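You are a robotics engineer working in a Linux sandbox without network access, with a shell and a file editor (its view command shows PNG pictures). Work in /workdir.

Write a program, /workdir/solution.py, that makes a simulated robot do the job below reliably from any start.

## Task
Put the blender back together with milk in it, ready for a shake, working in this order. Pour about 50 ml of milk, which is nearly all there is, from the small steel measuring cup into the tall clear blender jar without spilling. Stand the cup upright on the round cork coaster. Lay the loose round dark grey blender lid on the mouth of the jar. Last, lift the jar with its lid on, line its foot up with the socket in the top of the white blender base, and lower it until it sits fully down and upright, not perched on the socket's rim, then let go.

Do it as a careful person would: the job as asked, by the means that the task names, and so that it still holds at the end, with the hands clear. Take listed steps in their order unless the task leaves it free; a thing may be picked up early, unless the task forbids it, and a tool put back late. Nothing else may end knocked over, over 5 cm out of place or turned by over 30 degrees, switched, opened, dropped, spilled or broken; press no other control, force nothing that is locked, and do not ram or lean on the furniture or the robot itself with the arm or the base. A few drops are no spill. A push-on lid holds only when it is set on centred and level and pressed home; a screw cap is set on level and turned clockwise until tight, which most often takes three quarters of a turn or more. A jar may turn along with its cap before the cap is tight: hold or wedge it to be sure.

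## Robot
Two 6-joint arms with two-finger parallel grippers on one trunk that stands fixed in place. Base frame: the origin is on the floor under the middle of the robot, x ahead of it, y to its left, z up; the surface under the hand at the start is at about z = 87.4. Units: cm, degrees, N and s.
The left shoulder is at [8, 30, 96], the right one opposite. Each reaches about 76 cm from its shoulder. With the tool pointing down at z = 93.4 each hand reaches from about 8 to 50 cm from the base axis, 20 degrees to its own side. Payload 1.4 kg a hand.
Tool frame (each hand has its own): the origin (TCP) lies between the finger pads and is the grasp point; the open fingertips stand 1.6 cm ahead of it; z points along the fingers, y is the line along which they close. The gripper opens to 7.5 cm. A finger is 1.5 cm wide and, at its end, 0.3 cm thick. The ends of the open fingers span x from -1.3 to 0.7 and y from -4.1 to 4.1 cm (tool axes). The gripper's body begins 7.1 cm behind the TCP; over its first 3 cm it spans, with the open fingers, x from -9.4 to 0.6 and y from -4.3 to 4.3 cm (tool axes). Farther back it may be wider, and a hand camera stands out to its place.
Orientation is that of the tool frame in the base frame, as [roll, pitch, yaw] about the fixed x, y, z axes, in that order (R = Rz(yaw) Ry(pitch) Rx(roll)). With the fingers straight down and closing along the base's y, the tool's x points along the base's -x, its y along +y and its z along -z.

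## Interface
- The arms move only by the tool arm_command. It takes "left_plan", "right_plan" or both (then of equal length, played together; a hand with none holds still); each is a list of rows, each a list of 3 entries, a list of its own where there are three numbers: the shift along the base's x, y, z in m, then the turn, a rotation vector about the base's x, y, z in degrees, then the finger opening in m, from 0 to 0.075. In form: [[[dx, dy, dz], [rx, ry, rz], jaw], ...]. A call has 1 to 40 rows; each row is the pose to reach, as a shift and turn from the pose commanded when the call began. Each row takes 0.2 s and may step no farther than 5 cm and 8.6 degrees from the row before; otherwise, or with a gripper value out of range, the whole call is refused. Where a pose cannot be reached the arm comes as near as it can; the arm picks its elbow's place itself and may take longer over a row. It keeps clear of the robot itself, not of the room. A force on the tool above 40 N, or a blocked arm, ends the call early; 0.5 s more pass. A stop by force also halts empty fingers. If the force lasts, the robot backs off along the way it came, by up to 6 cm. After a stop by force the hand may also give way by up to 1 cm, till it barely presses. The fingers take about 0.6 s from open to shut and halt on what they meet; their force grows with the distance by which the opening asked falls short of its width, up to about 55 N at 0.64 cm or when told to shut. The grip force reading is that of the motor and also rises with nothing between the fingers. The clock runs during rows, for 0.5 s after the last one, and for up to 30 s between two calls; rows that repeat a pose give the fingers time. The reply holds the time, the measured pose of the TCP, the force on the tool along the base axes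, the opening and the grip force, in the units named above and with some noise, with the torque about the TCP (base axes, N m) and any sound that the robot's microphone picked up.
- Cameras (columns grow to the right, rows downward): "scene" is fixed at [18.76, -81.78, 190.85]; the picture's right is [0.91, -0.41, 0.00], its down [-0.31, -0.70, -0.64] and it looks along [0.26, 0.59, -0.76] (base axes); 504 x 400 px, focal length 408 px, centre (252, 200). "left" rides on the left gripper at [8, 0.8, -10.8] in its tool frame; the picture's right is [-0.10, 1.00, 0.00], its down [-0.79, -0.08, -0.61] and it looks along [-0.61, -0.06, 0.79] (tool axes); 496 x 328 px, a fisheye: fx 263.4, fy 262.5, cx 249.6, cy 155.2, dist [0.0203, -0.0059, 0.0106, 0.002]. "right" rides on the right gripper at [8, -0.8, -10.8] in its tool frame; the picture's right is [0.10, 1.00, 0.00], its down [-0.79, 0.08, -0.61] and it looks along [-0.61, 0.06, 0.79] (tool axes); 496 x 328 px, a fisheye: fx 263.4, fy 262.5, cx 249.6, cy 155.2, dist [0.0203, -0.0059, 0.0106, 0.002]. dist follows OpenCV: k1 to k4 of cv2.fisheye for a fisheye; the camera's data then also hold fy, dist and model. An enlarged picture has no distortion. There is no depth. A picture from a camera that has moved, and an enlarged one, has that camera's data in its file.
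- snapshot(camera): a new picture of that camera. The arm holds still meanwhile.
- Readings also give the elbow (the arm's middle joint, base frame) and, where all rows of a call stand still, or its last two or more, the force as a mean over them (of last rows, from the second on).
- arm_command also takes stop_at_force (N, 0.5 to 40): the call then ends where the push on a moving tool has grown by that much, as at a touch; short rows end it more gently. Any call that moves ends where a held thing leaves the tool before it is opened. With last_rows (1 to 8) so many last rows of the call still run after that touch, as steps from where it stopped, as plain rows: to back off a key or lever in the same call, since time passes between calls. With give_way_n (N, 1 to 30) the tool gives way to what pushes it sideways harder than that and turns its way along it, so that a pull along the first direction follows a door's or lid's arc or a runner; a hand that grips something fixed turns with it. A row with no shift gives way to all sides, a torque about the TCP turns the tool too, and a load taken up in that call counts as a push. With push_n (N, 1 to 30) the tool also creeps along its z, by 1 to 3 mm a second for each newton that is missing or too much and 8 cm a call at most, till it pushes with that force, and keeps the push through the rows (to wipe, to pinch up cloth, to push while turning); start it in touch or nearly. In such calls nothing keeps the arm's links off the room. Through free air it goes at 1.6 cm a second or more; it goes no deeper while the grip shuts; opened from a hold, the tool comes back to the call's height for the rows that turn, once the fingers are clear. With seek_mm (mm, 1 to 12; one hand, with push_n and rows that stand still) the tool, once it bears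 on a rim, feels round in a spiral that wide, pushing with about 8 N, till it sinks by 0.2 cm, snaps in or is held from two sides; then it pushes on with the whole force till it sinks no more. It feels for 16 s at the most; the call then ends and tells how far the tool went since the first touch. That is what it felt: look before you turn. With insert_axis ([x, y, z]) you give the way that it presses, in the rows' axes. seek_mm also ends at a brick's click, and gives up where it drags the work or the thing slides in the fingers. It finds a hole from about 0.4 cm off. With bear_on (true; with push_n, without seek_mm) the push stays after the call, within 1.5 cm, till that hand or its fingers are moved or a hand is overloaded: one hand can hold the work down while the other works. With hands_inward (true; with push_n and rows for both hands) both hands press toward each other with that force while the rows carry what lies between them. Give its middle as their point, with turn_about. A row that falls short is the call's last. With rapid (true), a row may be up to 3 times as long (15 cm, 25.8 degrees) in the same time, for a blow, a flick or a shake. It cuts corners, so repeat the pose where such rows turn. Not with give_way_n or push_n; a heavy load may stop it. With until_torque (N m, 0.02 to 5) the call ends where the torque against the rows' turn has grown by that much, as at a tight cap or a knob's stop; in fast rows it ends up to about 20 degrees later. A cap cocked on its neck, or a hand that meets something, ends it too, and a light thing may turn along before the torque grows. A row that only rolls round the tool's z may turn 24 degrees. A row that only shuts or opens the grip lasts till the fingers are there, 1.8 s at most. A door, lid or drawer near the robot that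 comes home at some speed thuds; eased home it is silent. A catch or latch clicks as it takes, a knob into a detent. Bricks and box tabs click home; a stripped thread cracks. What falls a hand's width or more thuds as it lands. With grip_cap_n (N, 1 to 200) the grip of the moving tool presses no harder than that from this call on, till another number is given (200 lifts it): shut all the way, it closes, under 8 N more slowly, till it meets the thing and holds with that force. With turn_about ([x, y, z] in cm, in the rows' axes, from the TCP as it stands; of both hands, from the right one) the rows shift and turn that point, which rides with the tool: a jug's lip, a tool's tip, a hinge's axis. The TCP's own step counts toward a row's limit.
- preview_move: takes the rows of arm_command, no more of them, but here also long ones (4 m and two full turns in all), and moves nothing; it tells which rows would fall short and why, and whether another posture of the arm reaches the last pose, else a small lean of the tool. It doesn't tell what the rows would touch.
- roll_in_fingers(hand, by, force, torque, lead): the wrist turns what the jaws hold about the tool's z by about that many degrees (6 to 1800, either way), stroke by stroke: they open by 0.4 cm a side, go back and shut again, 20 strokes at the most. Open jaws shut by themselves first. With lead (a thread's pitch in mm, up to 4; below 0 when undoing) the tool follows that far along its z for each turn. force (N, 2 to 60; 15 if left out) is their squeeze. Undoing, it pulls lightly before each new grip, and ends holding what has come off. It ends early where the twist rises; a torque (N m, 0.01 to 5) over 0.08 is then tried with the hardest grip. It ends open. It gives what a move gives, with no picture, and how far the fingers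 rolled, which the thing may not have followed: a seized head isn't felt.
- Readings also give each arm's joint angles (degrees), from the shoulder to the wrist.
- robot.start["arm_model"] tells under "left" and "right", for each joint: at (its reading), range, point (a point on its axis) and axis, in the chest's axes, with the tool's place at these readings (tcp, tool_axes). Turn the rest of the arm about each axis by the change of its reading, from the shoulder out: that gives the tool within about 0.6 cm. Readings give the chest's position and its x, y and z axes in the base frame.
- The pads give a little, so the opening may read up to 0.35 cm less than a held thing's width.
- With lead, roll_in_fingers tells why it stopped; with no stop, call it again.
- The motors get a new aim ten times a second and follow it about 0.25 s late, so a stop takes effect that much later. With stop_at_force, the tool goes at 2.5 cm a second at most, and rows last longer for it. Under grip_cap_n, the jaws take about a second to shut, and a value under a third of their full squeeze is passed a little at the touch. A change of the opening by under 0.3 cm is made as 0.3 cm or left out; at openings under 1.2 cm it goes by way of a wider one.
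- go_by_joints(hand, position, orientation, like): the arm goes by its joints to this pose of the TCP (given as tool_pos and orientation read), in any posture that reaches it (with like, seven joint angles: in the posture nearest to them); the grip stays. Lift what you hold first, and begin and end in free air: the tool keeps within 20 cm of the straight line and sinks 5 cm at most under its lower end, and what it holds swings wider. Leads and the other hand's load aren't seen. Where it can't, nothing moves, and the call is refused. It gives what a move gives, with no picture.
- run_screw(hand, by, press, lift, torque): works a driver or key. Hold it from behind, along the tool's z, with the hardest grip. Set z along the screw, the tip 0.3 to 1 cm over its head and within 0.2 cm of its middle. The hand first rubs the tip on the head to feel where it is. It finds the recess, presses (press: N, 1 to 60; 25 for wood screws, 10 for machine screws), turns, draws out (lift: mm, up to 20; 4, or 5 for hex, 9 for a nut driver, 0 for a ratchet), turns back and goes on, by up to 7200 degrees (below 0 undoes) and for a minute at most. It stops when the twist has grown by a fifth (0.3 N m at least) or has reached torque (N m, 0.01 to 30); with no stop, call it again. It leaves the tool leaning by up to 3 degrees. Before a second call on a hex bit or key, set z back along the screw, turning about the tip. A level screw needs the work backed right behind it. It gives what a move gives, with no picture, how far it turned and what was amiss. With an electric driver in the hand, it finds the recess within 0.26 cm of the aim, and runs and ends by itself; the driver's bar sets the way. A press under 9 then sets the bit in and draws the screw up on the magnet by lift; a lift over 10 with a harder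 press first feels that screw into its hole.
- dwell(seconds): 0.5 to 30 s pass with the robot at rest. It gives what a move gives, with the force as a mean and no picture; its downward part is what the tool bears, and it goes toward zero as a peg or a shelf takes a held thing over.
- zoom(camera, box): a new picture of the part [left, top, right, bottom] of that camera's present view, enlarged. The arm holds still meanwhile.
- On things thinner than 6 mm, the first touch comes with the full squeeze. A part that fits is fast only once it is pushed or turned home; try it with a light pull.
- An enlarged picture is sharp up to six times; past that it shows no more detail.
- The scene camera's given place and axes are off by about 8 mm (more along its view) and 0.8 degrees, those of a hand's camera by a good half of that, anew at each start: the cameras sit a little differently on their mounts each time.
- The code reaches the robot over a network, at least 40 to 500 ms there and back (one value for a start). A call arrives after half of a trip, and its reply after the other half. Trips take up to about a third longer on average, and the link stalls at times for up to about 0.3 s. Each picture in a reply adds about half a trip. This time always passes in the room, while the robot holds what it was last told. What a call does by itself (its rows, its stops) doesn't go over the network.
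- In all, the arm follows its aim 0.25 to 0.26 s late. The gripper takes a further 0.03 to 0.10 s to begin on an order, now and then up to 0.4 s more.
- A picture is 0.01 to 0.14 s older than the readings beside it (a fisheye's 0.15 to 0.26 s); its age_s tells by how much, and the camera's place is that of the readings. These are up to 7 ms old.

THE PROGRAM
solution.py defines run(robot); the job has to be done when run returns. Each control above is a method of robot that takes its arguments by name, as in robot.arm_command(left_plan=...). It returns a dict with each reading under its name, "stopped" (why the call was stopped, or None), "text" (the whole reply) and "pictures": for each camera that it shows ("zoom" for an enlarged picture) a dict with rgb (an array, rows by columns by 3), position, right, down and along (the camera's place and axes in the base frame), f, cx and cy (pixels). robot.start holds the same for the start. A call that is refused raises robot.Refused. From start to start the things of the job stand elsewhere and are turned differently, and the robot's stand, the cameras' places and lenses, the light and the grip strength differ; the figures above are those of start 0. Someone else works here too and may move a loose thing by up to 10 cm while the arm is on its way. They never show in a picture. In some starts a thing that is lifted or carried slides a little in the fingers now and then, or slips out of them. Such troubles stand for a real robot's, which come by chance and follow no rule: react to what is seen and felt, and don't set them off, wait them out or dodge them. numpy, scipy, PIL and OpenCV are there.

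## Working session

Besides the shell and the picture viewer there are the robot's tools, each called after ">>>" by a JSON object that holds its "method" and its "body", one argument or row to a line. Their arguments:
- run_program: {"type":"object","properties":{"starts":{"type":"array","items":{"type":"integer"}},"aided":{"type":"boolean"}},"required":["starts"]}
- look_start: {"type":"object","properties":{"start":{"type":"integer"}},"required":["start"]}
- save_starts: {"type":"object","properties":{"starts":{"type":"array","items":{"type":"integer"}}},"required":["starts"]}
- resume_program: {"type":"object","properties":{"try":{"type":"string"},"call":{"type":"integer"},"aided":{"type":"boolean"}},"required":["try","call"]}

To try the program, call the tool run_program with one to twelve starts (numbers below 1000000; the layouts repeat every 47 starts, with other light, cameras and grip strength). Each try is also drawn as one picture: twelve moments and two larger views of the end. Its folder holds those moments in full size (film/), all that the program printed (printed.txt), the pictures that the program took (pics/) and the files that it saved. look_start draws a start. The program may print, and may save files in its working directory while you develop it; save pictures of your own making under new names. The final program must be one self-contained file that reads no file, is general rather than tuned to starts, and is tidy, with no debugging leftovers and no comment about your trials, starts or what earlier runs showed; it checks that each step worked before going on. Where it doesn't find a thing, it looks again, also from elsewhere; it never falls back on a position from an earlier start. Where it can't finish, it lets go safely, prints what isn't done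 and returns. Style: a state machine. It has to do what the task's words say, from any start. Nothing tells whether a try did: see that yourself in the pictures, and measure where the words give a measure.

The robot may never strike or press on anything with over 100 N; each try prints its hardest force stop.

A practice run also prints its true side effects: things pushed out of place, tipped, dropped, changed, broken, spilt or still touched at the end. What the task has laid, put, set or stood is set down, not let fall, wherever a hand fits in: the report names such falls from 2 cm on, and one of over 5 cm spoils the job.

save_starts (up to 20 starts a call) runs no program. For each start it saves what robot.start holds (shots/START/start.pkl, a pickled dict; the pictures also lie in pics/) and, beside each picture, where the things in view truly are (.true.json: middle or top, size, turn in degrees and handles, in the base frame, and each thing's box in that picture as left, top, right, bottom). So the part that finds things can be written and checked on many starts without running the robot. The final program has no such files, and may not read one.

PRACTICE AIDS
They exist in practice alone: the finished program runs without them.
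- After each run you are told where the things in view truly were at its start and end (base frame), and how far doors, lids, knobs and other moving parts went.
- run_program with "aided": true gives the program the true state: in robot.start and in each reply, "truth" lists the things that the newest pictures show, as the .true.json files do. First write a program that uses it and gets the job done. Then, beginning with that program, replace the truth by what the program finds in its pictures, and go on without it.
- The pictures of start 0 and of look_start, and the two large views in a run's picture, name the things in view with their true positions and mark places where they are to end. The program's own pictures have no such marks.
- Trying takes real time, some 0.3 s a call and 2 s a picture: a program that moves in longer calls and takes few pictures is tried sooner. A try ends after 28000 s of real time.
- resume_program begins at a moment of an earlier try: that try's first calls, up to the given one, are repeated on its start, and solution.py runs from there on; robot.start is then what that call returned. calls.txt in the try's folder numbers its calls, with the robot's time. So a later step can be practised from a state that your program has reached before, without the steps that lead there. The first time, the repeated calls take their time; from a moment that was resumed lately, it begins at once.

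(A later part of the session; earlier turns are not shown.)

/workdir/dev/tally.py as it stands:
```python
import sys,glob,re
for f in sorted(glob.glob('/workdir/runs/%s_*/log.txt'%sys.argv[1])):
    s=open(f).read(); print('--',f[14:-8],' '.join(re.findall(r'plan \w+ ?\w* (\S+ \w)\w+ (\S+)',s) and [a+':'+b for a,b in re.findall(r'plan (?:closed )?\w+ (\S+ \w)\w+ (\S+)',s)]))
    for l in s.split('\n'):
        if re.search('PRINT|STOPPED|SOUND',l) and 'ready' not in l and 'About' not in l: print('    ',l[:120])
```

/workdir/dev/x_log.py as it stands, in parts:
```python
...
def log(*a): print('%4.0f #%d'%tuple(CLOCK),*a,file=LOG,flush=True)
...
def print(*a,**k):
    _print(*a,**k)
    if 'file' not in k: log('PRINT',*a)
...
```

```bash
cd /workdir; cat src/p70_senses.py
```

```text
# ---------------------------------------------------------------- moving about and looking

# T is the pose of the thing in the tool's frame.
Held = namedtuple("Held", "name arm grip T")


class Moved(Trouble):
    """A thing is no longer where it was seen."""


class Askew(Trouble):
    """A thing has turned so far in the fingers that it has to be taken anew."""


class Body:
    """Both arms and the three cameras, with what is known of the things."""

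    STRIPS = [(50, -46), (50, -13), (50, 20)]
    SIGHT = unit(np.array([0, -0.25, 1.0]))

    def __init__(self, robot):
        self.robot, self.rng = robot, np.random.default_rng(0)
        self.arms = [Arm(robot, hand) for hand in SIDE]
        self.scene = View(robot.start["pictures"]["scene"])
        self.things, self.lost, self.held = {}, set(), None

    def other(self, arm):
        return self.arms[arm is self.arms[0]]

    def free_arms(self):
        return [arm for arm in self.arms if not self.held or arm is not self.held.arm]

    def held_pose(self):
        return self.held.arm.tool() @ self.held.T

    def in_way_of(self, arm):
        """Balls of the other arm and of what it holds."""
        balls = self.other(arm).balls()
        if self.held and self.held.arm is not arm:
            return np.vstack([balls, moved_balls(self.held_pose(), SKIN[self.held.name])])
        return balls

    def travel(self, arm, path, step, angle, pauses=()):
        """Follows a path. Before it, and at some distances from its end, it looks whether anything has moved."""
        left = np.linalg.norm(path[:, :3, 3] - path[-1, :3, 3], axis=1)
        for leg in np.split(path, sorted({np.argmax(left < far) for far in pauses if left[0] > far + 3})):
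            self.watch()
            arm.follow(leg, step, angle)

    def reach(self, arm, postures, pauses=()):
        """Goes to the first of the postures to which there is a way; tells whether there was one."""
        for q in postures[:3]:
            path = arm.route(q, self.things, self.in_way_of(arm), self.rng)
            if path is not None:
                self.travel(arm, path, 4.5, 8.0, pauses)
                return True
        return False

    def go(self, arm, q, pauses=()):
        if not self.reach(arm, [q, q], pauses):
            raise Trouble(f"there is no free way for the {arm.hand} arm")

    def park(self, *arms):
        for arm in arms or self.free_arms():
            if np.abs(arm.q - PARKED).max() > 5:
                self.go(arm, PARKED)

    def viewpoints(self, arm, name, T, distances, slopes):
        """Free postures from which the hand's camera sees a thing, nearest first."""
        middle, radius = bounds(name, T)
        low, high = [-130, -15, -50, distances[0]], [130, 80, 50, distances[1]]
        heading, lean, roll, far = self.rng.uniform(low, high, (8000, 4)).T
        cameras = (pose(pointing(heading, lean, roll)) @ arm.mount)[:, :3, :3]
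        sight = cameras @ self.SIGHT
        eyes, slope = middle - far[:, None] * sight, -np.degrees(np.arcsin(sight[:, 2]))
        q = arm.joints(pose(cameras, eyes) @ inv(arm.mount))
        fine = np.flatnonzero((arm.room(q) > 8) & (slope > slopes[0]) & (slope < slopes[1]))[:600]
        rays = np.linspace(np.c_[eyes[fine], np.ones(len(fine))], np.r_[middle, radius / 3], 14, axis=1)[:, :11]
        clear = np.minimum(room_gap(rays, without(self.things, name, "coaster"), worktop=False),
                           ball_gap(rays, self.other(arm).balls())) > 0
        fine = fine[clear & (arm.gap(q[fine], arm.jaw, self.things, self.in_way_of(arm)) > 3.5)]
        cost = np.linalg.norm(q[fine] - arm.q, axis=1) - 3 * np.minimum(arm.room(q[fine]), 20) + 3 * far[fine]
        return q[fine[np.argsort(cost)]]

    def post(self, arm, name, T, distances, slopes):
        """Brings a hand's camera to where it sees a thing. Gives the arm, or None if it does not get there."""
        return arm if self.reach(arm, self.viewpoints(arm, name, T, distances, slopes)) else None

    def enlarged(self, camera, wide, *regions):
        """The part of a camera's wide view that holds some balls, each a middle and a radius."""
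        uv = wide.project(np.vstack([middle + radius * DIRECTIONS for middle, radius in regions]))
        span = np.clip(np.ptp(uv, axis=0), wide.size / 6, wide.size)
        low = np.clip((uv.min(0) + uv.max(0) - span) / 2, 0, wide.size - span)
        reply = self.robot.zoom(camera=camera, box=[int(c) for c in np.r_[low, low + span]])
        view = View(reply["pictures"]["zoom"])
        view.T = wide.T @ inv(wide.given) @ view.given
        return view

    def strips(self):
        return [self.enlarged("scene", self.scene, (np.array([x, y, COUNTER + 2]), 22)) for x, y in self.STRIPS]

    def hand_view(self, arm):
        return View(self.robot.snapshot(camera=arm.hand)["pictures"][arm.hand], arm.camera())

    def look_at(self, view, name, T):
        """The edges of a view, without those of the arms and the other things in front of a thing."""
        things = {**self.things, self.held.name: self.held_pose()} if self.held else self.things
        covers = [moved_balls(at, COVERS[other]) for other, at in without(things, name).items() if other in COVERS]
        balls = np.vstack([arm.balls() for arm in self.arms] + covers)
        far = np.linalg.norm(balls[:, :3] - view.eye, axis=1)
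        return Look(view, balls[(far > balls[:, 3] + 1.5) & (far < np.linalg.norm(bounds(name, T)[0] - view.eye) + 4)])

    def looks(self, name, T, reach=2.0, hand=None, helper=None):
        """Looks at a thing by the scene camera, the camera of the working hand and, enlarged, that of a helper."""
        region = bounds(name, T, reach)
        views = [self.enlarged("scene", self.scene, region)]
        if hand:
            views.append(self.hand_view(hand))
        if helper:
            views.append(self.enlarged(helper.hand, self.hand_view(helper), region))
        return [self.look_at(view, name, T) for view in views]

    def gone(self):
        """The things that are missing from their places, though these can be seen."""
        things = without(self.things, "kitchen", *self.lost)
        if not things:
            return []
        overview = self.enlarged("scene", self.scene, *(bounds(*thing) for thing in things.items()))
        return [name for name, T in things.items()
                if missing([self.look_at(overview, name, T)], name, T) and missing(self.looks(name, T), name, T)]

    def watch(self):
        gone = self.gone()
        if gone:
            raise Moved(f"the {gone[0]} has moved")

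    def note(self, name, T):
        self.things[name] = T
        self.lost.discard(name)

    def refine(self, name, **cameras):
        """Measures a known thing afresh; tells whether it is seen about where it was."""
        T, (body, handle) = self.things[name], OUTLINES[name]
        looks = self.looks(name, T, **cameras)
        T = polish(looks, whole(name), T, T, [0.4, 0.4, 0, 0, 0, 0 if handle is None else 1.5])
        seen = score(looks, body, T) > LEAST[name][0]
        if seen:
            self.note(name, T)
        return seen

    def taken(self, name, T):
        """Whether another thing is known to stand at a place."""
        others = without(self.things, name, "kitchen", *self.lost)
        return any(apart(T, at) < 6 and {name, other} != {"cup", "coaster"} for other, at in others.items())

    def spot(self, name, T, reach, helper=None):
        """Notes where a thing stands, and how it is turned, if it is seen within reach of T; tells whether it is."""
        looks, outline = self.looks(name, T, reach, helper=helper)[-1:], whole(name)
        T, sure = fit_standing(looks, name, T, reach)
        if self.taken(name, T):
            return False
        if reach > 4:
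            return sure > 0.7 and self.spot(name, T, 0.8, helper)
        if "kitchen" not in self.things:
            # The cameras are not yet calibrated, so the thing may seem to lean.
            leaning = polish(looks, outline, T, pose(p=bounds(name, T)[0]), [0.3, 0.3, 0.5, 1.2, 1.2, 0])
            sure = max(sure, score(looks, outline, leaning) / LEAST[name][0])
        if sure >= 1:
            self.note(name, T)
        return sure >= 1

    def see_askew(self, name, **cameras):
        """Measures a thing that may sit too high or tilted on another; tells whether it is seen."""
        T, outline = self.things[name], whole(name)
        looks = self.looks(name, T, 4.0, **cameras)
        spread = np.array([0.2, 0.2, 0.15, 1.0, 1.0, 0 if OUTLINES[name][1] is None else 2.0])
        guesses = ((T, 1), (T, 4), (shifted(T, SOCKET_DEPTH * UP), 4))
        fits = np.array([polish(looks, outline, guess, guess, wider * spread) for guess, wider in guesses])
        best = fits[(matched(looks, outline, fits)[0] - [0, 0.03, 0.05]).argmax()]
        seen = score(looks, outline, best) > LEAST[name][0]
        if seen:
            self.note(name, best)
        return seen

    def spot_near(self, name):
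        T = self.things[name]
        return self.see_askew(name) if T[2, 3] > COUNTER + 1 else self.spot(name, T, 12)

    def candidates(self, name):
        """The likeliest places for a thing anywhere on the counter."""
        if name == "base":
            views, spans = [self.enlarged("scene", self.scene, (np.array([76, -22, COUNTER + 16]), 26))], ((60, 92), (-50, 5))
        else:
            views, spans = self.strips(), ((30, 72), (-70, 45))
        looks = [self.look_at(view, name, standing(60, 0, COUNTER)) for view in views]
        x, y = (np.arange(*span, 0.3) for span in spans)
        places = best_places(looks, OUTLINES[name][0][::3], standing(0, 0, COUNTER), x, y, 12)
        fits = [fit_standing(looks, name, T, 0.5) for T in places if not self.taken(name, T)]
        return [T for T, _ in sorted(fits, key=lambda fit: -fit[1])[:3]]

    def find(self, name):
        """Finds a thing that is not in hand: where it was, near there, anywhere, and then with the hands' cameras."""
        if self.held and self.held.name == name:
            return
        if name in self.things:
            if self.refine(name) or name in self.lost and self.spot_near(name):
                return
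            self.park()
            if self.refine(name) or self.spot_near(name):
                return
        self.lost.add(name)
        self.park()
        guesses = self.candidates(name)
        if any(self.spot(name, T, 1.5) for T in guesses):
            return
        sweep = [standing(48, y, COUNTER) for y in (-45, -25, -5, 15)] * (name != "base")
        for T in ([self.things[name]] if name in self.things else []) + guesses[:1] + sweep:
            for arm in sorted(self.free_arms(), key=lambda a: -SIDE[a.hand] * T[1, 3]):
                if self.post(arm, name, T, (35, 50), (45, 80)) or self.post(arm, name, T, (40, 70), (20, 45)):
                    seen = self.spot(name, T, 12, arm)
                    self.park(arm)
                    if seen:
                        return
        raise Trouble(f"the {name} is not to be found")

    def calibration_postures(self, arm, count):
        """Postures that show the counter to the hand's camera and differ as much as may be."""
        q = self.rng.uniform(JOINT_LOW, JOINT_HIGH, (60000, 6))
        q[:, 0] = self.rng.uniform(-25, 55, len(q))
        q = q[joint_room(q) > 12]
        C = arm.camera(q)
        sight, high = C[:, :3, :3] @ self.SIGHT, C[:, 2, 3] - COUNTER
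        x, y, _ = (C[:, :3, 3] - sight * (high / sight[:, 2])[:, None] - self.things["kitchen"][:3, 3]).T
        q = q[(sight[:, 2] < -0.55) & (high > 15) & (x > -34) & (x < -18) & (y > -25) & (y < 45)]
        q = q[arm.gap(q, WIDE, self.things) > 5.5]
        chosen = [q[0]]
        while len(chosen) < count:
            chosen.append(q[cdist(q / q.std(0), chosen / q.std(0)).min(1).argmax()])
        return chosen

    def sight_counter(self, arm, counter, found):
        """Adds to found pictures of the counter from many postures, each located on the counter's map."""
        for _ in range(3):
            if len(found) >= 6:
                break
            todo = self.calibration_postures(arm, 8)
            while todo and len(found) < 8:
                if self.reach(arm, [todo.pop(cdist([arm.q], todo).argmin())]):
                    view = self.hand_view(arm)
                    match = counter.locate(view)
                    if match:
                        some = self.rng.permutation(len(match[0]))[:60]
                        found.append((arm, arm.q, view, match[0][some], match[1][some]))
        self.park(arm)
        if len(found) < 4:
            raise Trouble(f"the {arm.hand} camera does not recognise the counter")
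```

```bash
cd /workdir; cat src/p90_job.py
```

```text
# ---------------------------------------------------------------- the job

# Millilitres; the last ones run so slowly that they stay in the cup.
WANTED_MILK, LEAST_MILK, SLOW_MILK = 50.0, 44.0, 5.5
MOST_TROUBLES = 24


class Job(Hands):
    """A state machine: each state is a method that does one step, checks it and names the next."""

    def __init__(self, robot):
        super().__init__(robot)
        self.counter, self.sightings, self.calibrated = None, {hand: [] for hand in SIDE}, False
        self.milk, self.poured, self.pours, self.tipped = None, None, 0, False
        self.troubles, self.troubles_in_hand = 0, 0

    def run(self):
        state = self.survey
        while state:
            try:
                state = state()
            except (Trouble, self.robot.Refused) as trouble:
                print(f"{state.__name__}: {trouble}")
                self.troubles += 1
                self.troubles_in_hand += 4 if isinstance(trouble, Askew) else 1
                self.troubles_in_hand *= self.held is not None
                if self.troubles < MOST_TROUBLES:
                    state = self.recover
                else:
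                    state = self.give_up if self.troubles < MOST_TROUBLES + 4 else None
        left = [step for step, done in self.steps().items() if not done]
        print("Not done: " + "; ".join(left) if left else "The blender is ready.")

    def rests_in_place(self, name, within, lean):
        """Whether a thing was last seen to rest on what it is meant for."""
        under, height = RESTS[name]
        if name not in self.things or under not in self.things or name in self.lost:
            return False
        T, under = self.things[name], self.things[under]
        return apart(T, under) < within and abs(T[2, 3] - under[2, 3] - height) < 0.8 and tilt_of(T) < lean

    def steps(self):
        closed = "closed jar" in self.things or bool(self.held) and self.held.name == "closed jar"
        return {"pour the milk": self.tipped,
                "stand the cup on the coaster": self.rests_in_place("cup", 1.3, 5.0),
                "lay the lid on the jar": closed,
                "seat the jar in the base": self.rests_in_place("closed jar", 1.0, 4.0)}

    def next_step(self):
        """The first state whose work is still to do; a thing that it has no use for is put aside first."""
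        if not self.calibrated:
            return self.calibrate if "kitchen" in self.things else self.survey
        tipped, cup_stands, closed, seated = self.steps().values()
        if not tipped:
            state, name = self.take_cup, "cup"
        elif not cup_stands:
            state, name = self.stand_cup, "cup"
        elif self.poured is None:
            state, name = self.check_milk, None
        elif not closed:
            lid_waits = "lid" in self.things and self.things["lid"][2, 3] < COUNTER + 1
            state, name = (self.place_jar, "jar") if lid_waits else (self.take_lid, "lid")
        else:
            state, name = (self.inspect, None) if seated else (self.take_jar, "closed jar")
        return self.free_hand if self.held and (self.held.name != name or self.troubles_in_hand > 3) else state

    def survey(self):
        for arm in self.arms:
            if arm.tool()[2, 3] < COUNTER + 5:
                arm.follow([shifted(arm.tool(), [-2, 0, 14])])
        self.park()
        self.counter = CounterMap(self.strips())
        self.find("base")
        self.things["kitchen"] = self.things["base"]
        return self.calibrate

    def calibrate(self):
        """Finds the errors of the arms and the cameras, so that all agree on where things are."""
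        for name in ("jar", "cup", "lid", "coaster"):
            self.find(name)
        for arm in self.arms:
            self.sight_counter(arm, self.counter, self.sightings[arm.hand])
        T = true_cameras(self.scene, self.arms, sum(self.sightings.values(), []))
        for name, old in self.things.items():
            self.things[name] = standing(*self.scene.ground(old[:3, 3], T), heading_of(old))
        self.scene.T, self.calibrated = T, True
        for name in without(self.things, "kitchen"):
            self.find(name)
        self.things["kitchen"] = self.things["base"]
        return self.next_step()

    def measure_milk(self):
        """Millilitres in the standing cup, seen from two sides where a hand can get there."""
        self.find("cup")
        cup = self.things["cup"]
        for arm in sorted(self.arms, key=lambda a: -SIDE[a.hand] * cup[1, 3]):
            self.park(self.other(arm))
            helper = self.post(arm, "cup", cup, (22, 40), (42, 58))
            self.watch()
            milk = milk_seen(self.looks("cup", cup, 0.0, helper=helper), cup)
            if milk is not None:
                return milk
        raise Trouble("the level of the milk cannot be seen")

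    def take_cup(self):
        def finish_with(arm, grip):
            to_coaster = min(coaster_strain(arm, grip, self.things).min(), MOVE_COST + 1)
            return pour_strain(arm, grip, self.things).min() + to_coaster

        if self.milk is None:
            self.milk = self.measure_milk()
        self.find("cup")
        self.find("jar")
        return self.pour if self.make("cup", self.plan("cup", finish_with)) else self.take_cup

    def pour(self):
        """Tips the cup just so far that it keeps what is not wanted."""
        _, arm, grip, _ = self.held
        jar, heading = self.things["jar"], HEADINGS[easiest(pour_strain(arm, grip, self.things))]
        self.carry(pouring(jar, grip, heading, 0))
        kept = self.milk - WANTED_MILK - SLOW_MILK - 3 * self.pours
        onset, last = tilt_that_leaves(self.milk + 15), tilt_that_leaves(kept) if kept > 2 else MOST_TILT
        self.bring(*pouring(jar, grip, heading, np.linspace(0, onset, 8)), angle=5.0)
        self.watch()
        self.bring(*pouring(jar, grip, heading, np.linspace(onset, last - 5, 12)), angle=2.0)
        self.see_held()
        self.hold_at(pouring(jar, grip, heading, last))
        self.robot.dwell(seconds=6)
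        self.tipped, self.poured, self.pours = True, None, self.pours + 1
        self.bring(*pouring(jar, grip, heading, np.linspace(last, 0, 12)), angle=5.0)
        return self.stand_cup

    def stand_cup(self):
        if not self.held:
            self.find("cup")
            self.find("coaster")
        if self.make("cup", self.plan("cup", lambda arm, grip: coaster_strain(arm, grip, self.things).min())):
            costs = coaster_strain(self.held.arm, self.held.grip, self.things)
            self.set_down(coaster_places(self.things)[easiest(costs)])
            self.find("coaster")
            if not self.steps()["stand the cup on the coaster"]:
                raise Trouble("the cup stands off the middle of the coaster")
        return self.next_step()

    def check_milk(self):
        left = self.measure_milk()
        self.poured = self.milk - left
        print(f"About {self.poured:.0f} of {self.milk:.0f} ml are in the jar.")
        self.tipped = self.poured > LEAST_MILK or left < 6 or self.pours > 2
        return self.next_step()

    def seating_cost(self, arm, grip):
        return seat_strain(arm, grip, self.things, self.scene.eye).min()

    def place_jar(self):
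        """Stands the jar where the lid can be laid on it and from where it can be lifted onto the base."""
        self.find("jar")
        move = self.plan("jar", self.seating_cost, lambda jars: lid_strain_at(self.arms, self.things, jars))
        if move.place is not None:
            self.make("jar", move)
            return self.place_jar
        return self.free_hand if self.held else self.take_lid

    def take_lid(self):
        self.find("lid")
        self.find("jar")
        move = self.plan("lid", lambda arm, grip: lid_strain(arm, grip, self.things, self.things["jar"]).min())
        return self.lay_lid if self.make("lid", move) else self.take_lid

    def lay_lid(self):
        _, arm, grip, _ = self.held
        best = easiest(lid_strain(arm, grip, self.things, self.things["jar"]))
        above = shifted(lid_places(self.things["jar"])[best], LIFT * UP)
        self.carry(above)
        for aside in (0, -0.35, 0.35, 0):
            self.lift(above)
            self.refine("jar")
            place = dipping(arm, lid_places(self.things["jar"])[best], 0, aside, 0, 0)
            self.dip_lid(place)
            if self.held_pose()[2, 3] < place[2, 3] + 0.14:
                break
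        self.let_go()
        self.refine("jar")
        if not (self.see_askew("lid", hand=arm) and self.rests_in_place("lid", 0.6, 2.0)):
            self.things["lid"] = upright(self.things["lid"])
            raise Trouble("the lid does not lie flat on the jar")
        del self.things["lid"]
        self.things["closed jar"] = self.things.pop("jar")
        return self.next_step()

    def dip_lid(self, place):
        """Dips the near edge of the lid into the jar's mouth, draws it to the wall, and lets the far edge down."""
        arm = self.held.arm
        self.hover(dipping(arm, place, 0.6, 0, LIFT))
        self.bring(dipping(arm, place, 0.6, 0, 0.7), dipping(arm, place, -0.5, 0, 0.7), step=0.3)
        self.bring(dipping(arm, place, -0.5, 0, -0.1, 0), step=0.3, angle=1.0, touching=True)
        self.lower(place)

    def take_jar(self):
        self.find("closed jar")
        self.refine("base")
        return self.seat_jar if self.make("closed jar", self.plan("closed jar", self.seating_cost)) else self.take_jar

    def seat_jar(self):
        _, arm, grip, _ = self.held
        seat = seat_places(self.things)[easiest(seat_strain(arm, grip, self.things, self.scene.eye))]
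        self.carry(before_seat(arm, seat))
        helper = self.post_at_socket(self.other(arm))
        for ahead, aside in ((0.9, 0), (1.3, 0), (1.1, 0.6), (1.1, -0.6)):
            self.hover(dipping(arm, seat, ahead, aside, OVER_RIM), helper)
            self.ease_in(seat, ahead, aside)
            self.see_held(helper)
            if self.held_pose()[2, 3] < seat[2, 3] + 1.2 and apart(self.held_pose(), seat) < 1.5:
                arm.bear(0)
                self.let_go()
                return self.inspect
            self.bring(dipping(arm, seat, 0, 0, OVER_RIM + 0.7), step=0.5, touching=True)
        raise Trouble("the jar's foot does not enter the socket")

    def ease_in(self, seat, ahead, aside):
        """Dips the near edge of the foot into the socket, draws it back till it drops, and rights the jar."""
        arm, floor = self.held.arm, seat[2, 3]
        self.bring(dipping(arm, seat, ahead, aside, SOCKET_DEPTH - 0.5), dipping(arm, seat, ahead - 0.5, aside, -1.0),
                   step=0.4)
        self.feel_down([dipping(arm, seat, back, 0.7 * (-1) ** i, -1.0)
                        for i, back in enumerate(np.arange(ahead - 0.8, -1.2, -0.3))], floor + 1.7)
        self.feel_down([dipping(arm, seat, back, 0, -1.0, 0) for back in (0, -0.4, 0.4, 0)], floor + 0.4)

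    def post_at_socket(self, arm):
        """Brings a hand's camera level with the socket and makes it agree with the scene camera on where that is."""
        base, outline = self.things["base"], whole("base")
        if not self.post(arm, "base", base, (30, 70), (8, 30)):
            return None
        looks = self.looks("base", base, helper=arm)[1:]
        seen = polish(looks, outline, base, base, [0.4, 0.4, 0.4, 0, 0, 0])
        if score(looks, outline, seen) < 0.6 * LEAST["base"][0]:
            return None
        arm.errors[6:9] += (base - seen)[:3, 3]
        return arm

    def inspect(self):
        """With the hands clear, looks whether all still holds."""
        self.park()
        self.find("cup")
        self.find("coaster")
        if not self.see_askew("closed jar"):
            self.find("closed jar")
        if not all(self.steps().values()):
            raise Trouble("not everything is in its place")

    def free_hand(self):
        self.put_aside()
        self.troubles_in_hand = 0
        return self.next_step()

    def back_off(self):
        """Takes the hand away from a thing that it does not hold, and a held thing off its support."""
        if self.held and not self.holds():
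            self.let_go()
        elif self.way_out:
            self.withdraw()
        elif self.held and room_gap(moved_balls(self.held_pose(), SKIN[self.held.name]), self.things) < 0.5:
            self.lift(shifted(self.held_pose(), LIFT * UP))

    def recover(self):
        self.back_off()
        gone = self.gone()
        self.lost.update(gone)
        for name in gone:
            self.find(name)
        return self.next_step()

    def give_up(self):
        self.back_off()
        self.lost.update(self.gone())
        if self.held:
            self.put_aside()
        self.park()


def run(robot):
    Job(robot).run()
```

```bash
cd /workdir; cat src/p60_outlines.py; cat dev/sl.py; cd dev; export OMP_NUM_THREADS=1; python sl.py 054_start478 3 3 30 31 35 36 37
```

```text
# ---------------------------------------------------------------- finding things by their outlines


def edge(points, thick=0.0, seen_from=(0, 0), dark=0.0, weight=1.0):
    """Rows of an outline. Each holds a place and its direction, the offset from there to the silhouette
    of a round body, two directions from which the edge shows, the side that is darker, and a weight."""
    columns = [points, unit(np.gradient(points, axis=0)), *seen_from]
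    numbers = np.broadcast_arrays(thick, dark * weight, weight * (dark == 0), points[:, 0])[:3]
    return np.c_[np.hstack([np.broadcast_to(c, points.shape) for c in columns]), np.transpose(numbers)]


def hoop(radius, z, half=0, above=0, step=0.6, **kind):
    """A level circle, or its near (1) or far (-1) half, as seen from above (1) or below (-1)."""
    n = int(2 * np.pi * radius / step)
    return edge(ring(radius, z, n), seen_from=(half * ring(1, 0, n), above * UP), **kind)


def flanks(line, radius, step=0.6, dark=0.0, **kind):
    """Both silhouettes of a round body along a line."""
    rows = along(np.c_[line, np.broadcast_to(radius, len(line))], step)
    return np.vstack([edge(rows[:, :3], s * rows[:, 3], dark=s * dark, **kind) for s in (1, -1)])


def upright_line(*heights):
    return np.outer(heights, UP)


def raised(outline, height):
    return outline + np.r_[0, 0, height, np.zeros(outline.shape[1] - 3)]


CUP_HANDLE = along([[5.0, -0.7, 5.1], [11.45, -1.0, 5.1], [12.15, -0.7, 5.1], [12.45, 0, 5.1],
                    [12.15, 0.7, 5.1], [11.45, 1.0, 5.1], [5.0, 0.7, 5.1]], 0.4)
CUP_OUTLINE = np.vstack([hoop(3.82, 5.08, half=1, thick=0.1, step=0.4), hoop(3.82, 5.08, half=-1, above=1, thick=0.1),
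                         hoop(3.82, 5.08, above=1, thick=-0.09, step=0.4), hoop(3.52, 0.12, half=1),
                         flanks(upright_line(0.5, 4.7), [3.56, 3.79], 0.4)])
FOOT_OUTLINE = np.vstack([hoop(4.76, 0, half=1, above=1, dark=1, step=0.4), flanks(upright_line(0.2, 2.2), 4.78, dark=1),
                          hoop(4.84, 3.15, half=1, weight=0.5), hoop(5.6, 4.5, half=1, weight=0.5)])
GLASS_OUTLINE = np.vstack([FOOT_OUTLINE, flanks(upright_line(5.5, 21.5), [5.84, 7.18])])
HANDLE_OUTLINE = flanks(JAR_HANDLE, TUBE, 0.4)
LID_OUTLINE = np.vstack([hoop(7.4, 1.69, half=1), hoop(7.4, 1.69, half=-1, above=1, dark=1),
                         hoop(7.3, 0.86, half=1, weight=0.5), hoop(7.3, 0.86, half=-1, above=-1, dark=-1),
                         hoop(1.98, 4.28, above=1, step=0.4), hoop(1.98, 1.76, half=1, above=1, step=0.4, weight=0.5),
                         flanks(upright_line(2.0, 4.1), KNOB, 0.4, seen_from=(0, UP))])

# For each thing the part that looks the same from all round, and the part that tells its heading.
OUTLINES = {
    "cup": (CUP_OUTLINE, edge(CUP_HANDLE)),
    "jar": (np.vstack([GLASS_OUTLINE, hoop(7.1, 22.05), hoop(4.8, 3.0, half=-1, above=1, dark=1)]), HANDLE_OUTLINE),
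    "closed jar": (np.vstack([GLASS_OUTLINE, raised(LID_OUTLINE, LID_ON_JAR[2, 3])]), HANDLE_OUTLINE),
    "lid": (LID_OUTLINE, None),
    "coaster": (hoop(4.76, COASTER_TOP, step=0.4), None),
    "base": (np.vstack([hoop(SOCKET_INNER, SOCKET_RIM), hoop(SOCKET_OUTER, SOCKET_RIM),
                        hoop(SOCKET_INNER, SOCKET_FLOOR, half=-1, above=1, weight=0.5),
                        flanks(upright_line(SOCKET_FLOOR + 0.3, SOCKET_RIM - 0.2), SOCKET_OUTER, 0.4)]), None),
}


# The least scores of these parts at which a thing counts as seen, and a ball (x, z, radius) around it.
LEAST = {"cup": (0.36, 0.30), "jar": (0.27, 0.20), "closed jar": (0.36, 0.20),
         "lid": (0.42,), "coaster": (0.5,), "base": (0.36,)}
BOUNDS = {"cup": (4, 3, 9.5), "jar": (1, 11, 15), "closed jar": (1, 12, 16),
          "lid": (0, 2, 9), "coaster": (0, 0, 7), "base": (0, 15, 8)}

# Balls that cover the parts of a thing through which nothing shows, and the edge of the wall cupboard.
LID_COVER = np.vstack([np.c_[ring(5.3, 1.3, 10), np.full(10, 2.3)], [0, 0, 1.8, 3.4]])
CUP_COVER = np.vstack([np.c_[ring(2.5, 1.0, 12), np.full(12, 1.7)], [0, 0, 2.7, 4.3]])
COVERS = {"cup": CUP_COVER, "lid": LID_COVER, "jar": np.array([[0, 0, 2.2, 5.8]]),
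          "closed jar": np.vstack([moved_balls(LID_ON_JAR, LID_COVER), [0, 0, 2.2, 5.8]]),
          "kitchen": along([[-1.5, -40, 51, 6], [-1.5, 60, 51, 6]], 3.0)}
DIRECTIONS = unit(np.random.default_rng(0).normal(size=(200, 3)))


def bounds(name, T, margin=0.0):
    x, z, radius = BOUNDS[name]
    return placed(T, [[x, 0, z]])[0], radius + margin


def silhouette(X, way, radius, eye):
    """Where the sight grazes a round body that runs along the way through X."""
    aside = np.cross(way, eye - X)
    return X + radius * aside / np.sqrt(np.maximum((aside * aside).sum(-1, keepdims=True) - radius ** 2, 1.0))


def whole(name):
    return np.vstack([part for part in OUTLINES[name] if part is not None])


class Look:
    """The direction of the edges in a view, whatever their contrast, except where balls hide them."""

    BLURS = np.array([0.6, 1.0, 1.5, 2.2, 3.3, 5.0])

    def __init__(self, view, balls=()):
        self.view, self.blurred = view, {}
        log = np.log(view.rgb.astype(np.float32) + 12)
        grey, colour = log.mean(2), cv2.GaussianBlur(log[..., 0] - log[..., 2], (0, 0), 1.0)
        fine = cv2.GaussianBlur(grey, (0, 0), 0.5) - 0.8 * cv2.GaussianBlur(grey, (0, 0), 1.5)
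        slopes = [cv2.Scharr(c, -1, 1, 0) + 1j * cv2.Scharr(c, -1, 0, 1) for c in (fine, colour, grey)]
        power = np.abs(slopes[0]) ** 2 + np.abs(slopes[1]) ** 2
        either = (slopes[0] ** 2 + slopes[1] ** 2) / (power + 2 * np.median(power) + 1e-6)
        signed = slopes[2] / np.sqrt(np.abs(slopes[2]) ** 2 + 4 * np.median(np.abs(slopes[2]) ** 2) + 1e-6)
        self.maps = np.dstack([either.real, either.imag, signed.real, signed.imag]).astype(np.float32)
        self.free = np.ones(grey.shape, np.float32)
        for *centre, radius in balls:
            sight = unit(centre - view.eye)
            if sight @ view.T[:3, 2] > 0.2:
                across = unit(np.cross(sight, view.T[:3, 0]))
                rim = centre + ring(radius, 0, 12) @ [across, np.cross(sight, across), sight]
                cv2.fillConvexPoly(self.free, view.project(rim).round().astype(np.int32), 0)

    def _lookup(self, uv, pixels):
        blur = self.BLURS[np.abs(self.BLURS - pixels).argmin()]
        if blur not in self.blurred:
            soft = cv2.GaussianBlur(self.maps, (0, 0), blur)
            self.blurred[blur] = np.pad(np.dstack([soft * self.free[..., None], self.free]), ((1, 1), (1, 1), (0, 0)))
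        u, v = (np.clip(uv[..., i] + 1.5, 0, self.view.size[i] + 1).astype(int) for i in (0, 1))
        return self.blurred[blur][v, u]

    def match(self, outline, T, grain, like):
        """Summed agreement of the outline at the poses T with the edges, and the summed weight that shows.

        Each piece counts by its length in the picture; which pieces face the camera goes by the poses in like.
        """
        view = self.view
        X, way = placed(T, outline[:, :3]), outline[:, 3:6] @ np.swapaxes(T[..., :3, :3], -1, -2)
        to_eye = ((view.eye - like[..., None, :3, 3]) @ like[..., :3, :3]) - outline[:, :3]
        far = np.linalg.norm(to_eye, axis=-1)
        facing, level = ((to_eye * outline[:, i:i + 3]).sum(-1) / far for i in (6, 9))
        shows = (facing >= 0) & ((level > 0.08) | (outline[:, 11] == 0))
        length = np.sqrt(np.maximum(1 - ((to_eye * outline[:, 3:6]).sum(-1) / far) ** 2, 0))
        length *= shows * np.minimum(np.linalg.norm(view.eye - like[..., None, :3, 3], axis=-1) / far, 1.5)
        X = silhouette(X, way, outline[:, 12:13], view.eye)
        uv = view.project(X)
        dx, dy = np.moveaxis(unit(view.project(X + 0.05 * way) - uv), -1, 0)
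        c, s, gx, gy, free = np.moveaxis(self._lookup(uv, grain * view.focal[0] / far[0].mean()), -1, 0)
        dark, plain = outline[:, 13] * length, outline[:, 14] * length
        found = plain * (c * (dy * dy - dx * dx) - 2 * s * dx * dy) + dark * (gy * dx - gx * dy)
        return found.sum(-1), ((plain + np.abs(dark)) * free).sum(-1)


def matched(looks, outline, poses, grain=0.03, like=None):
    """For each pose, the shares of an outline that lie on edges and that show; edges are blurred by grain cm."""
    sums = [np.sum([look.match(outline, some, grain, some if like is None else like[None]) for look in looks], 0)
            for some in np.array_split(poses, len(poses) // 400 + 1)]
    return np.hstack(sums) / np.abs(outline[:, 13:]).sum()


def agreement(looks, outline, poses, grain=0.03):
    """How well what shows of an outline lies on the edges at each pose, up to 1."""
    found, showing = matched(looks, outline, poses, grain)
    return found / np.maximum(showing, 0.4)


def score(looks, outline, T):
    return agreement(looks, outline, T[None])[0]


def missing(looks, name, T):
    """Whether enough of a thing's place shows, but not the thing."""
    found, showing = matched(looks, OUTLINES[name][0], T[None], 0.06)[:, 0]
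    return showing > 0.3 and found < 0.45 * LEAST[name][0] * showing


def best_places(looks, outline, T, xs, ys, count=1):
    """The best distinct poses among those shifted from T over a level grid."""
    poses = shifted(T, np.dstack(np.meshgrid(xs, ys, 0.0)))
    step = xs[1] - xs[0]
    found = agreement(looks, outline, poses.reshape(-1, 4, 4), 0.6 * step).reshape(poses.shape[:2])
    peaks = found == maximum_filter(found, int(2.5 / step))
    return poses[peaks][np.argsort(-found[peaks])[:count]]


def polish(looks, outline, T, frame, spread):
    """The best pose near T, by the cross-entropy method; spread is that of shifts and turns in the frame."""
    rng, spread, local = np.random.default_rng(0), np.asarray(spread, float), inv(frame) @ T
    mean, cov = np.zeros(6), np.eye(6)

    def poses_of(x):
        return frame @ pose(turn(x[..., 3:] * spread[3:]), x[..., :3] * spread[:3]) @ local

    for _ in range(12):
        x = rng.multivariate_normal(mean, cov, 70 * np.count_nonzero(spread))
        poses = poses_of(x)
        grain = 0.3 * placed(poses, outline[::8, :3]).std(0).mean()
        found = matched(looks, outline, poses, grain, poses_of(mean))[0] - 0.002 * (x * x) @ (spread > 0)
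        best = x[np.argsort(-found)[:len(x) // 7]]
        mean, cov = best.mean(0), 0.8 * np.cov(best.T) + 0.2 * cov
    return poses_of(mean)


def fit_standing(looks, name, T, reach):
    """The pose of a standing thing within reach of T, and how sure that is: from 1 on it counts as seen."""
    body, handle = OUTLINES[name]
    steps = np.arange(-reach, reach + 0.01, 0.15 + reach / 80)
    T = best_places(looks, body, T, steps, steps)[0]
    T = polish(looks, body, T, T, [0.15, 0.15, 0, 0, 0, 0])
    if handle is not None:
        poses = T @ standing(0, 0, 0, np.arange(0, 360, 0.7))
        T = poses[matched(looks, handle, poses, 0.08)[0].argmax()]
        T = polish(looks, whole(name), T, T, [0.05, 0.05, 0, 0, 0, 0.7])
    return T, min(score(looks, part, T) / least for part, least in zip(OUTLINES[name], LEAST[name]))


CUP_INNER, CUP_FLOOR = 3.55, 0.2


def milk_seen(looks, cup):
    """Millilitres in a standing cup, from the height at which the milk meets the far wall; None if unclear."""
    levels, arc, sums = np.arange(CUP_FLOOR - 0.1, 3.2, 0.02), edge(ring(CUP_INNER, 0, 120)[32:89]), 0
    for look in looks:
        T = polish([look], whole("cup"), cup, cup, [0.25, 0.25, 0, 0, 0, 1.0])
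        poses = standing(T[0, 3], T[1, 3], T[2, 3] + levels, bearing(look.view.eye - T[:3, 3]))
        sums = sums + matched([look], arc, poses)[0] * (score([look], CUP_OUTLINE, T) > LEAST["cup"][0])
    level = np.average(levels, weights=np.exp((sums - sums.max()) / 0.02))
    return np.pi * CUP_INNER ** 2 * max(level - CUP_FLOOR, 0) if sums.max() > 0.25 else None


def tilt_that_leaves(millilitres):
    """The tilt at which the cup holds no more than this."""
    tilts, x = np.arange(90, 20, -0.5), np.linspace(-CUP_INNER, CUP_INNER, 200)
    depth = np.maximum(CUP_HEIGHT - CUP_FLOOR - np.outer(np.tan(np.radians(tilts)), CUP_INNER - x), 0)
    return np.interp(millilitres, depth @ np.sqrt(CUP_INNER ** 2 - x * x) * 2 * (x[1] - x[0]), tilts)


from lib import *
ims=[]
for a in sys.argv[3:]:
    i,_,k=a.partition(':'); d=getlook(sys.argv[1],int(i))
    for j,l in enumerate(d['looks']):
        if k=='' or int(k)==j: ims.append(overlay(l,whole(d['name']),d['T'])); cv2.putText(ims[-1],i,(5,20),0,.7,(0,255,0),2)
tile(ims,int(sys.argv[2]))
```

View /workdir/dev/a.png

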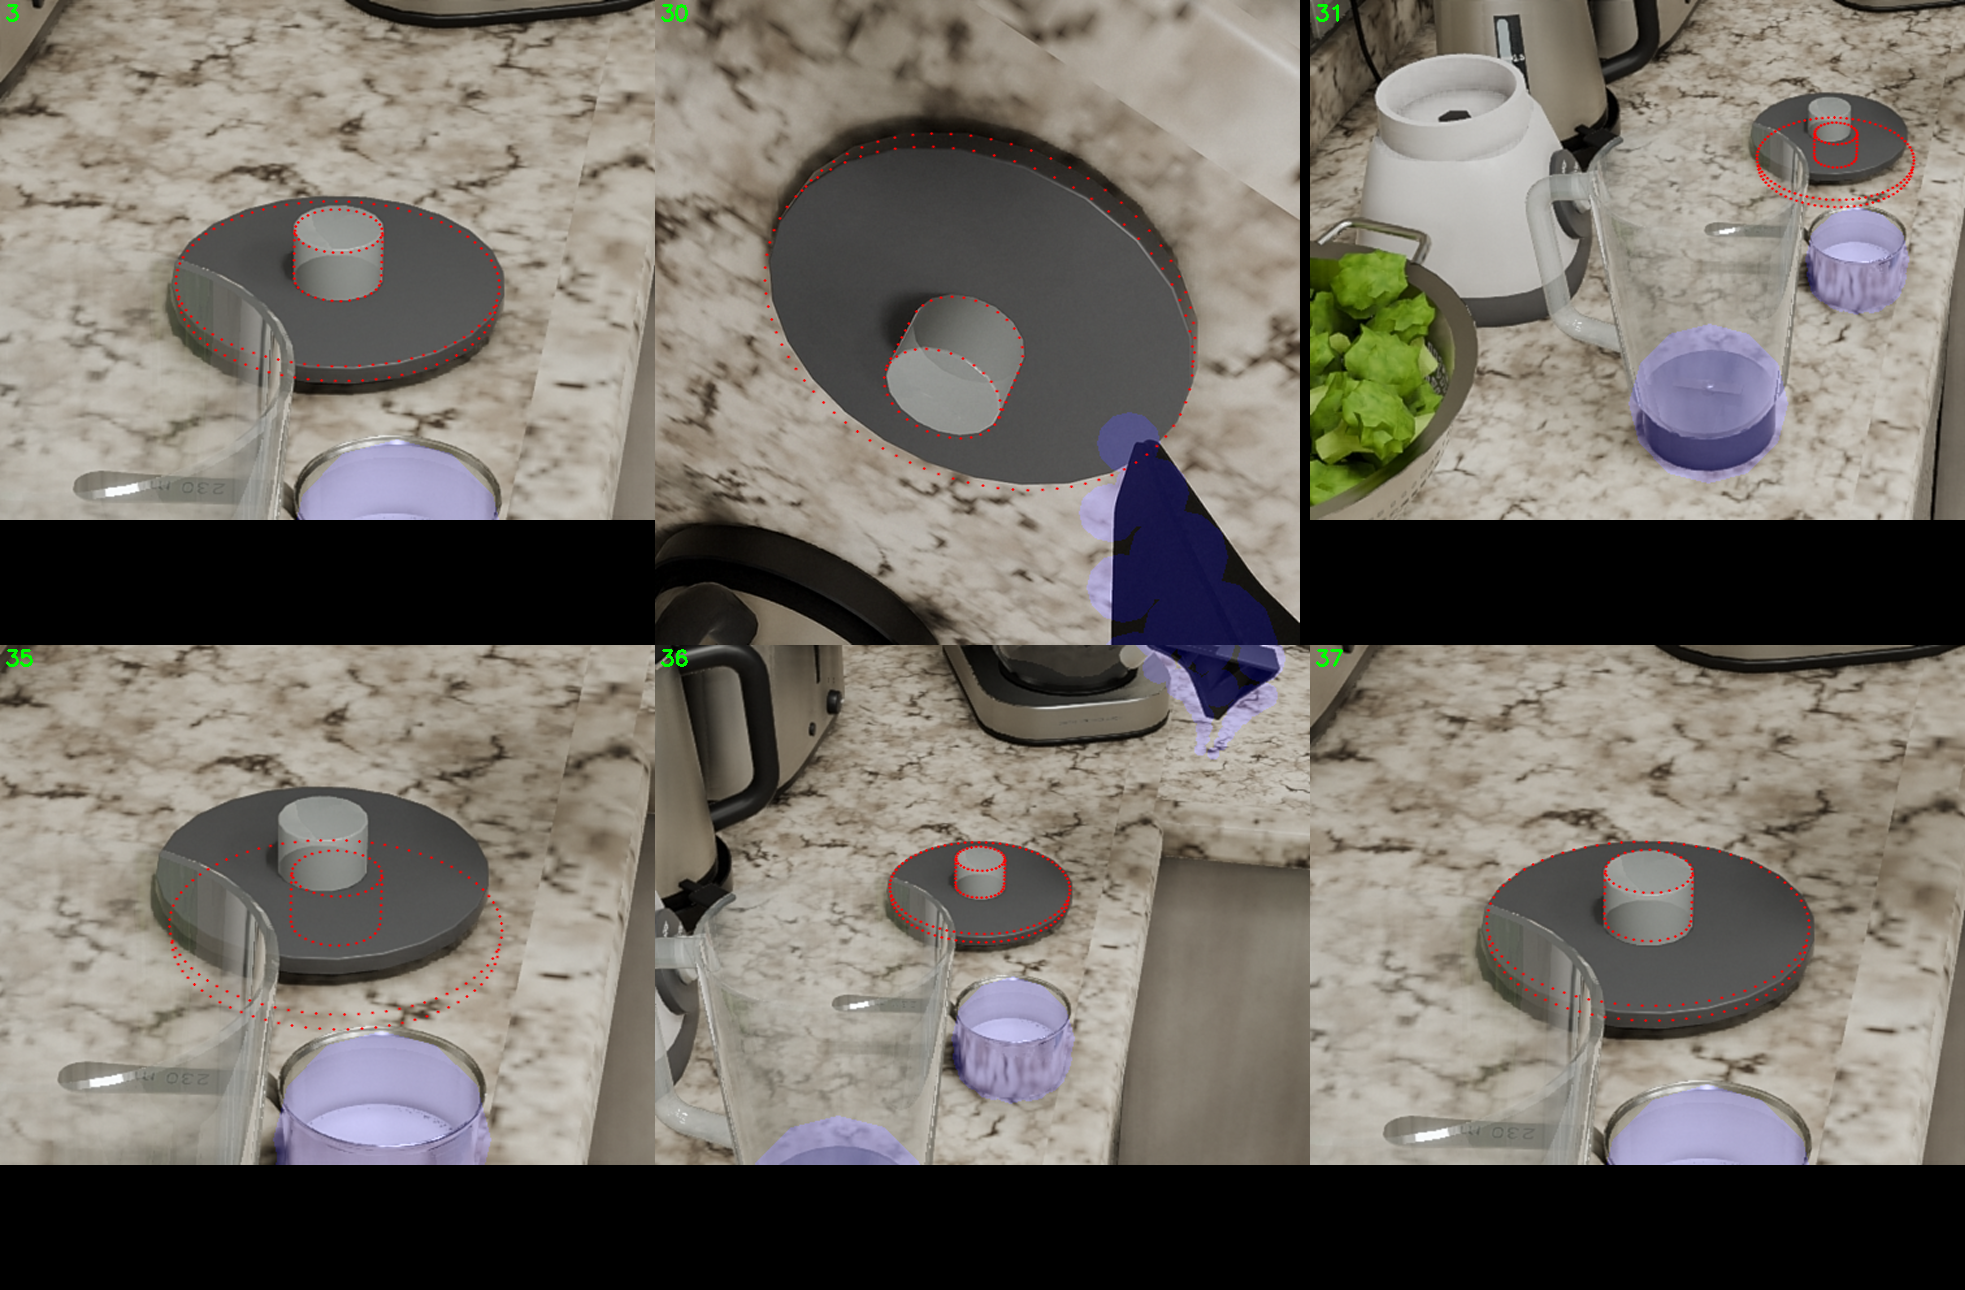

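```bash
cd /workdir/dev; cat > st.py <<'E'
import re,glob,numpy as np,collections
S=collections.defaultdict(list)
for f in glob.glob('../runs/0[3-9]*/log.txt'):
    if int(f.split('/')[2][:3])<38: continue
    cal=False
    for l in open(f):
        if '== take_cup' in l or '== pour' in l: cal=True
        m=re.search(r'(fit|refine) (\w+|closed jar) (?:True |False )?\(([-\d.]+),([-\d.]+),([-\d.]+) .*?\[([-\d.]+)\](?: \[[-\d.]+\])? TRUE \[([-\d.]+), ([-\d.]+), ([-\d.]+)',l)
        if not m: continue
        k,n=m[1],m[2]; d=np.hypot(float(m[3])-float(m[7]),float(m[4])-float(m[8]))
        S[k,n,cal,d<7].append((float(m[6]),f.split('/')[2]))
for k in sorted(S):
    v=sorted(S[k]); a=np.array([x[0] for x in v])
    print(k,len(a),np.percentile(a,[0,2,10,50,90,100]).round(2), v[0][1], v[-1][1])
E
python st.py; python tally.py 054 | cut -c1-220
```

```text
('fit', 'base', False, np.False_) 32 [0.21 0.22 0.23 0.26 0.27 0.28] 043_start26 043_start26
('fit', 'base', False, np.True_) 83 [0.33 0.34 0.35 0.53 0.62 0.65] 043_start26 054_start476
('fit', 'closed jar', False, np.True_) 4 [0.69 0.69 0.7  0.72 0.73 0.73] 053_start33 053_start33
('fit', 'closed jar', True, np.False_) 45 [0.17 0.17 0.18 0.2  0.23 0.25] 043_start21 043_start21
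('fit', 'coaster', False, np.True_) 68 [0.7  0.73 0.82 0.94 0.95 0.96] 038_start17 051_start43
('fit', 'coaster', True, np.False_) 18 [0.27 0.28 0.29 0.34 0.71 0.81] 038_start24 038_start38
('fit', 'coaster', True, np.True_) 4 [0.44 0.44 0.44 0.58 0.74 0.75] 038_start38 038_start38
('fit', 'cup', False, np.True_) 67 [0.5  0.5  0.59 0.66 0.71 0.76] 049_start36 039_start3
('fit', 'cup', True, np.True_) 4 [0.42 0.43 0.45 0.58 0.66 0.68] 049_start36 038_start38
('fit', 'jar', False, np.True_) 77 [0.29 0.31 0.36 0.43 0.5  0.54] 054_start472 039_start2
('fit', 'jar', True, np.False_) 4 [0.1  0.1  0.11 0.16 0.19 0.2 ] 049_start32 051_start39
('fit', 'jar', True, np.True_) 29 [0.1  0.11 0.13 0.25 0.51 0.53] 049_start32 054_start475
('fit', 'lid', False, np.False_) 79 [0.12 0.13 0.14 0.22 0.25 0.28] 054_start478 054_start478
('fit', 'lid', False, np.True_) 442 [0.11 0.17 0.19 0.38 0.68 0.83] 054_start478 039_start2
('fit', 'lid', True, np.True_) 2 [0.56 0.56 0.56 0.57 0.59 0.59] 038_start12 038_start12
('refine', 'base', False, np.True_) 71 [0.52 0.53 0.56 0.61 0.66 0.71] 038_start12 049_start30
('refine', 'base', True, np.True_) 71 [0.15 0.54 0.57 0.63 0.68 0.73] 043_start31 049_start30
('refine', 'closed jar', False, np.True_) 15 [0.54 0.54 0.54 0.73 0.74 0.75] 045_start31 048_start31
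('refine', 'closed jar', True, np.True_) 96 [0.08 0.08 0.09 0.58 0.71 0.79] 043_start21 049_start30
('refine', 'coaster', False, np.False_) 1 [-0.04 -0.04 -0.04 -0.04 -0.04 -0.04] 043_start18 043_start18
('refine', 'coaster', False, np.True_) 75 [0.22 0.78 0.82 0.94 0.95 0.97] 039_start14 043_start18
('refine', 'coaster', True, np.False_) 6 [-0.02 -0.02 -0.01  0.04  0.7   0.76] 038_start24 038_start38
('refine', 'coaster', True, np.True_) 149 [0.   0.   0.6  0.88 0.96 0.96] 038_start24 054_start481
('refine', 'cup', False, np.True_) 86 [0.42 0.44 0.59 0.67 0.72 0.8 ] 039_start6 050_start30
('refine', 'cup', True, np.True_) 368 [-0.01  0.03  0.27  0.64  0.76  0.84] 043_start18 043_start30
('refine', 'jar', False, np.False_) 2 [ 0.  0.  0. -0. -0.  0.] 039_start6 054_start470
('refine', 'jar', False, np.True_) 109 [0.01 0.1  0.41 0.46 0.52 0.58] 054_start473 054_start470
('refine', 'jar', True, np.True_) 547 [-0.01  0.16  0.32  0.44  0.53  0.63] 054_start471 049_start30
('refine', 'lid', False, np.True_) 116 [0.03 0.03 0.05 0.72 0.81 0.83] 054_start478 051_start39
('refine', 'lid', True, np.True_) 110 [0.03 0.23 0.46 0.71 0.8  0.85] 038_start12 054_start476
-- 054_start470 0.0 r:hdl52 0.0 r:hdl52 4.6 l:b86/l90/z13 0.3 r:b87/l97/z14 0.1 r:hdl52 0.3 r:b87/l97/z14
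      185 #91 PRINT calibrate: the jar has moved
-- 054_start471 0.0 r:hdl52 0.0 r:hdl52 12.5 r:b-105/l82/z11 1.9 r:b-77/l98/z14 0.1 r:hdl52 1.9 r:b-77/l98/z14
      393 #242 PRINT place_jar: the jar has moved
-- 054_start472 0.5 r:hdl58 0.2 r:hdl58 5.3 l:b-86/l90/z13 0.9 r:b-76/l91/z11 0.1 r:hdl52 0.8 r:b-76/l91/z11
-- 054_start473 6.3 r:rim25 5.1 r:rim23 0.0 r:hdl52 0.0 r:hdl52 4.4 r:b86/l90/z13 0.1 r:b87/l97/z13 0.1 r:hdl52 0.2 r:b87/l97/z13
       92 #57 PRINT calibrate: the jar has moved
      198 #154 PRINT take_cup: the cup has slid in the fingers
-- 054_start474 6.6 r:rim45 0.5 r:hdl58 0.2 r:hdl58 4.8 l:b-86/l90/z13 4.5 l:b-83/l98/z15 0.4 r:b-87/l97/z14 0.1 r:hdl52 0.4 r:b-87/l97/z14
      360 #251 PRINT place_jar: the jar has slid in the fingers
-- 054_start475 6.3 r:rim25 0.0 r:hdl52 0.0 r:hdl52 0.0 r:hdl60 0.0 r:hdl60 2.4 r:b-86/l90/z13 0.1 r:hdl52 2.7 r:b-86/l90/z13
      249 #170 STOPPED arm_command stopped in row 5 (right hand): the held thing left the tool; the commanded pose is now the
      249 #170 PRINT take_cup: stopped in row 5 (right hand): the held thing left the tool; the commanded pose is now the mea
      297 #211 PRINT pour: the cup has slid in the fingers
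-- 054_start476 0.5 r:hdl58 0.2 r:hdl58 4.7 r:b86/l90/z13 0.3 r:b87/l97/z13 4.7 r:hdl52 0.1 l:hdl52 0.3 r:b87/l97/z13
-- 054_start477 0.0 r:hdl52 0.0 r:hdl52 4.4 l:b-86/l90/z13 0.1 r:b-86/l90/z13 0.1 r:hdl52 0.1 r:b-86/l90/z13
-- 054_start478 
      178 #107 PRINT calibrate: the lid is not to be found
      225 #146 PRINT calibrate: the lid has moved
      386 #264 PRINT recover: the lid is not to be found
      537 #381 PRINT calibrate: the lid is not to be found
      691 #498 PRINT calibrate: the lid is not to be found
      855 #616 PRINT calibrate: the lid is not to be found
     1008 #733 PRINT calibrate: the lid is not to be found
     1054 #778 PRINT calibrate: the lid has moved
     1107 #824 PRINT recover: the lid has moved
     1262 #942 PRINT recover: the lid is not to be found
     1333 #1007 PRINT calibrate: the lid has moved
     1381 #1053 PRINT recover: the lid has moved
     1551 #1171 PRINT recover: the lid is not to be found
     1705 #1288 PRINT calibrate: the lid is not to be found
     1752 #1333 PRINT calibrate: the lid has moved
     1802 #1379 PRINT recover: the lid has moved
     1947 #1494 PRINT recover: the lid is not to be found
     1989 #1539 PRINT calibrate: the lid has moved
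     2011 #1565 PRINT recover: the lid has moved
     2058 #1611 PRINT recover: the lid has moved
     2101 #1657 PRINT recover: the lid has moved
     2254 #1775 PRINT recover: the lid is not to be found
     2403 #1892 PRINT calibrate: the lid is not to be found
     2548 #2009 PRINT calibrate: the lid is not to be found
     2548 #2010 PRINT Not done: pour the milk; stand the cup on the coaster; lay the lid on the jar; seat the jar in the base
-- 054_start479 6.3 r:rim45 0.2 l:hdl52 0.0 l:hdl52 0.1 r:b86/l90/z13 0.1 r:hdl52 0.1 r:b86/l90/z13
-- 054_start480 10.4 r:rim45 4.4 r:hdl30 0.0 r:hdl52 0.0 r:hdl52 0.0 r:hdl59 4.7 r:b86/l90/z13 0.1 r:b87/l97/z14 0.1 r:hdl52 0.1 r:b87/l97/z14
      362 #237 PRINT stand_cup: the cup has slid in the fingers
-- 054_start481 0.1 r:hdl52 0.0 r:hdl52 4.6 r:b86/l90/z13 0.2 r:b87/l97/z14 0.1 r:hdl52 0.2 r:b87/l97/z14
```

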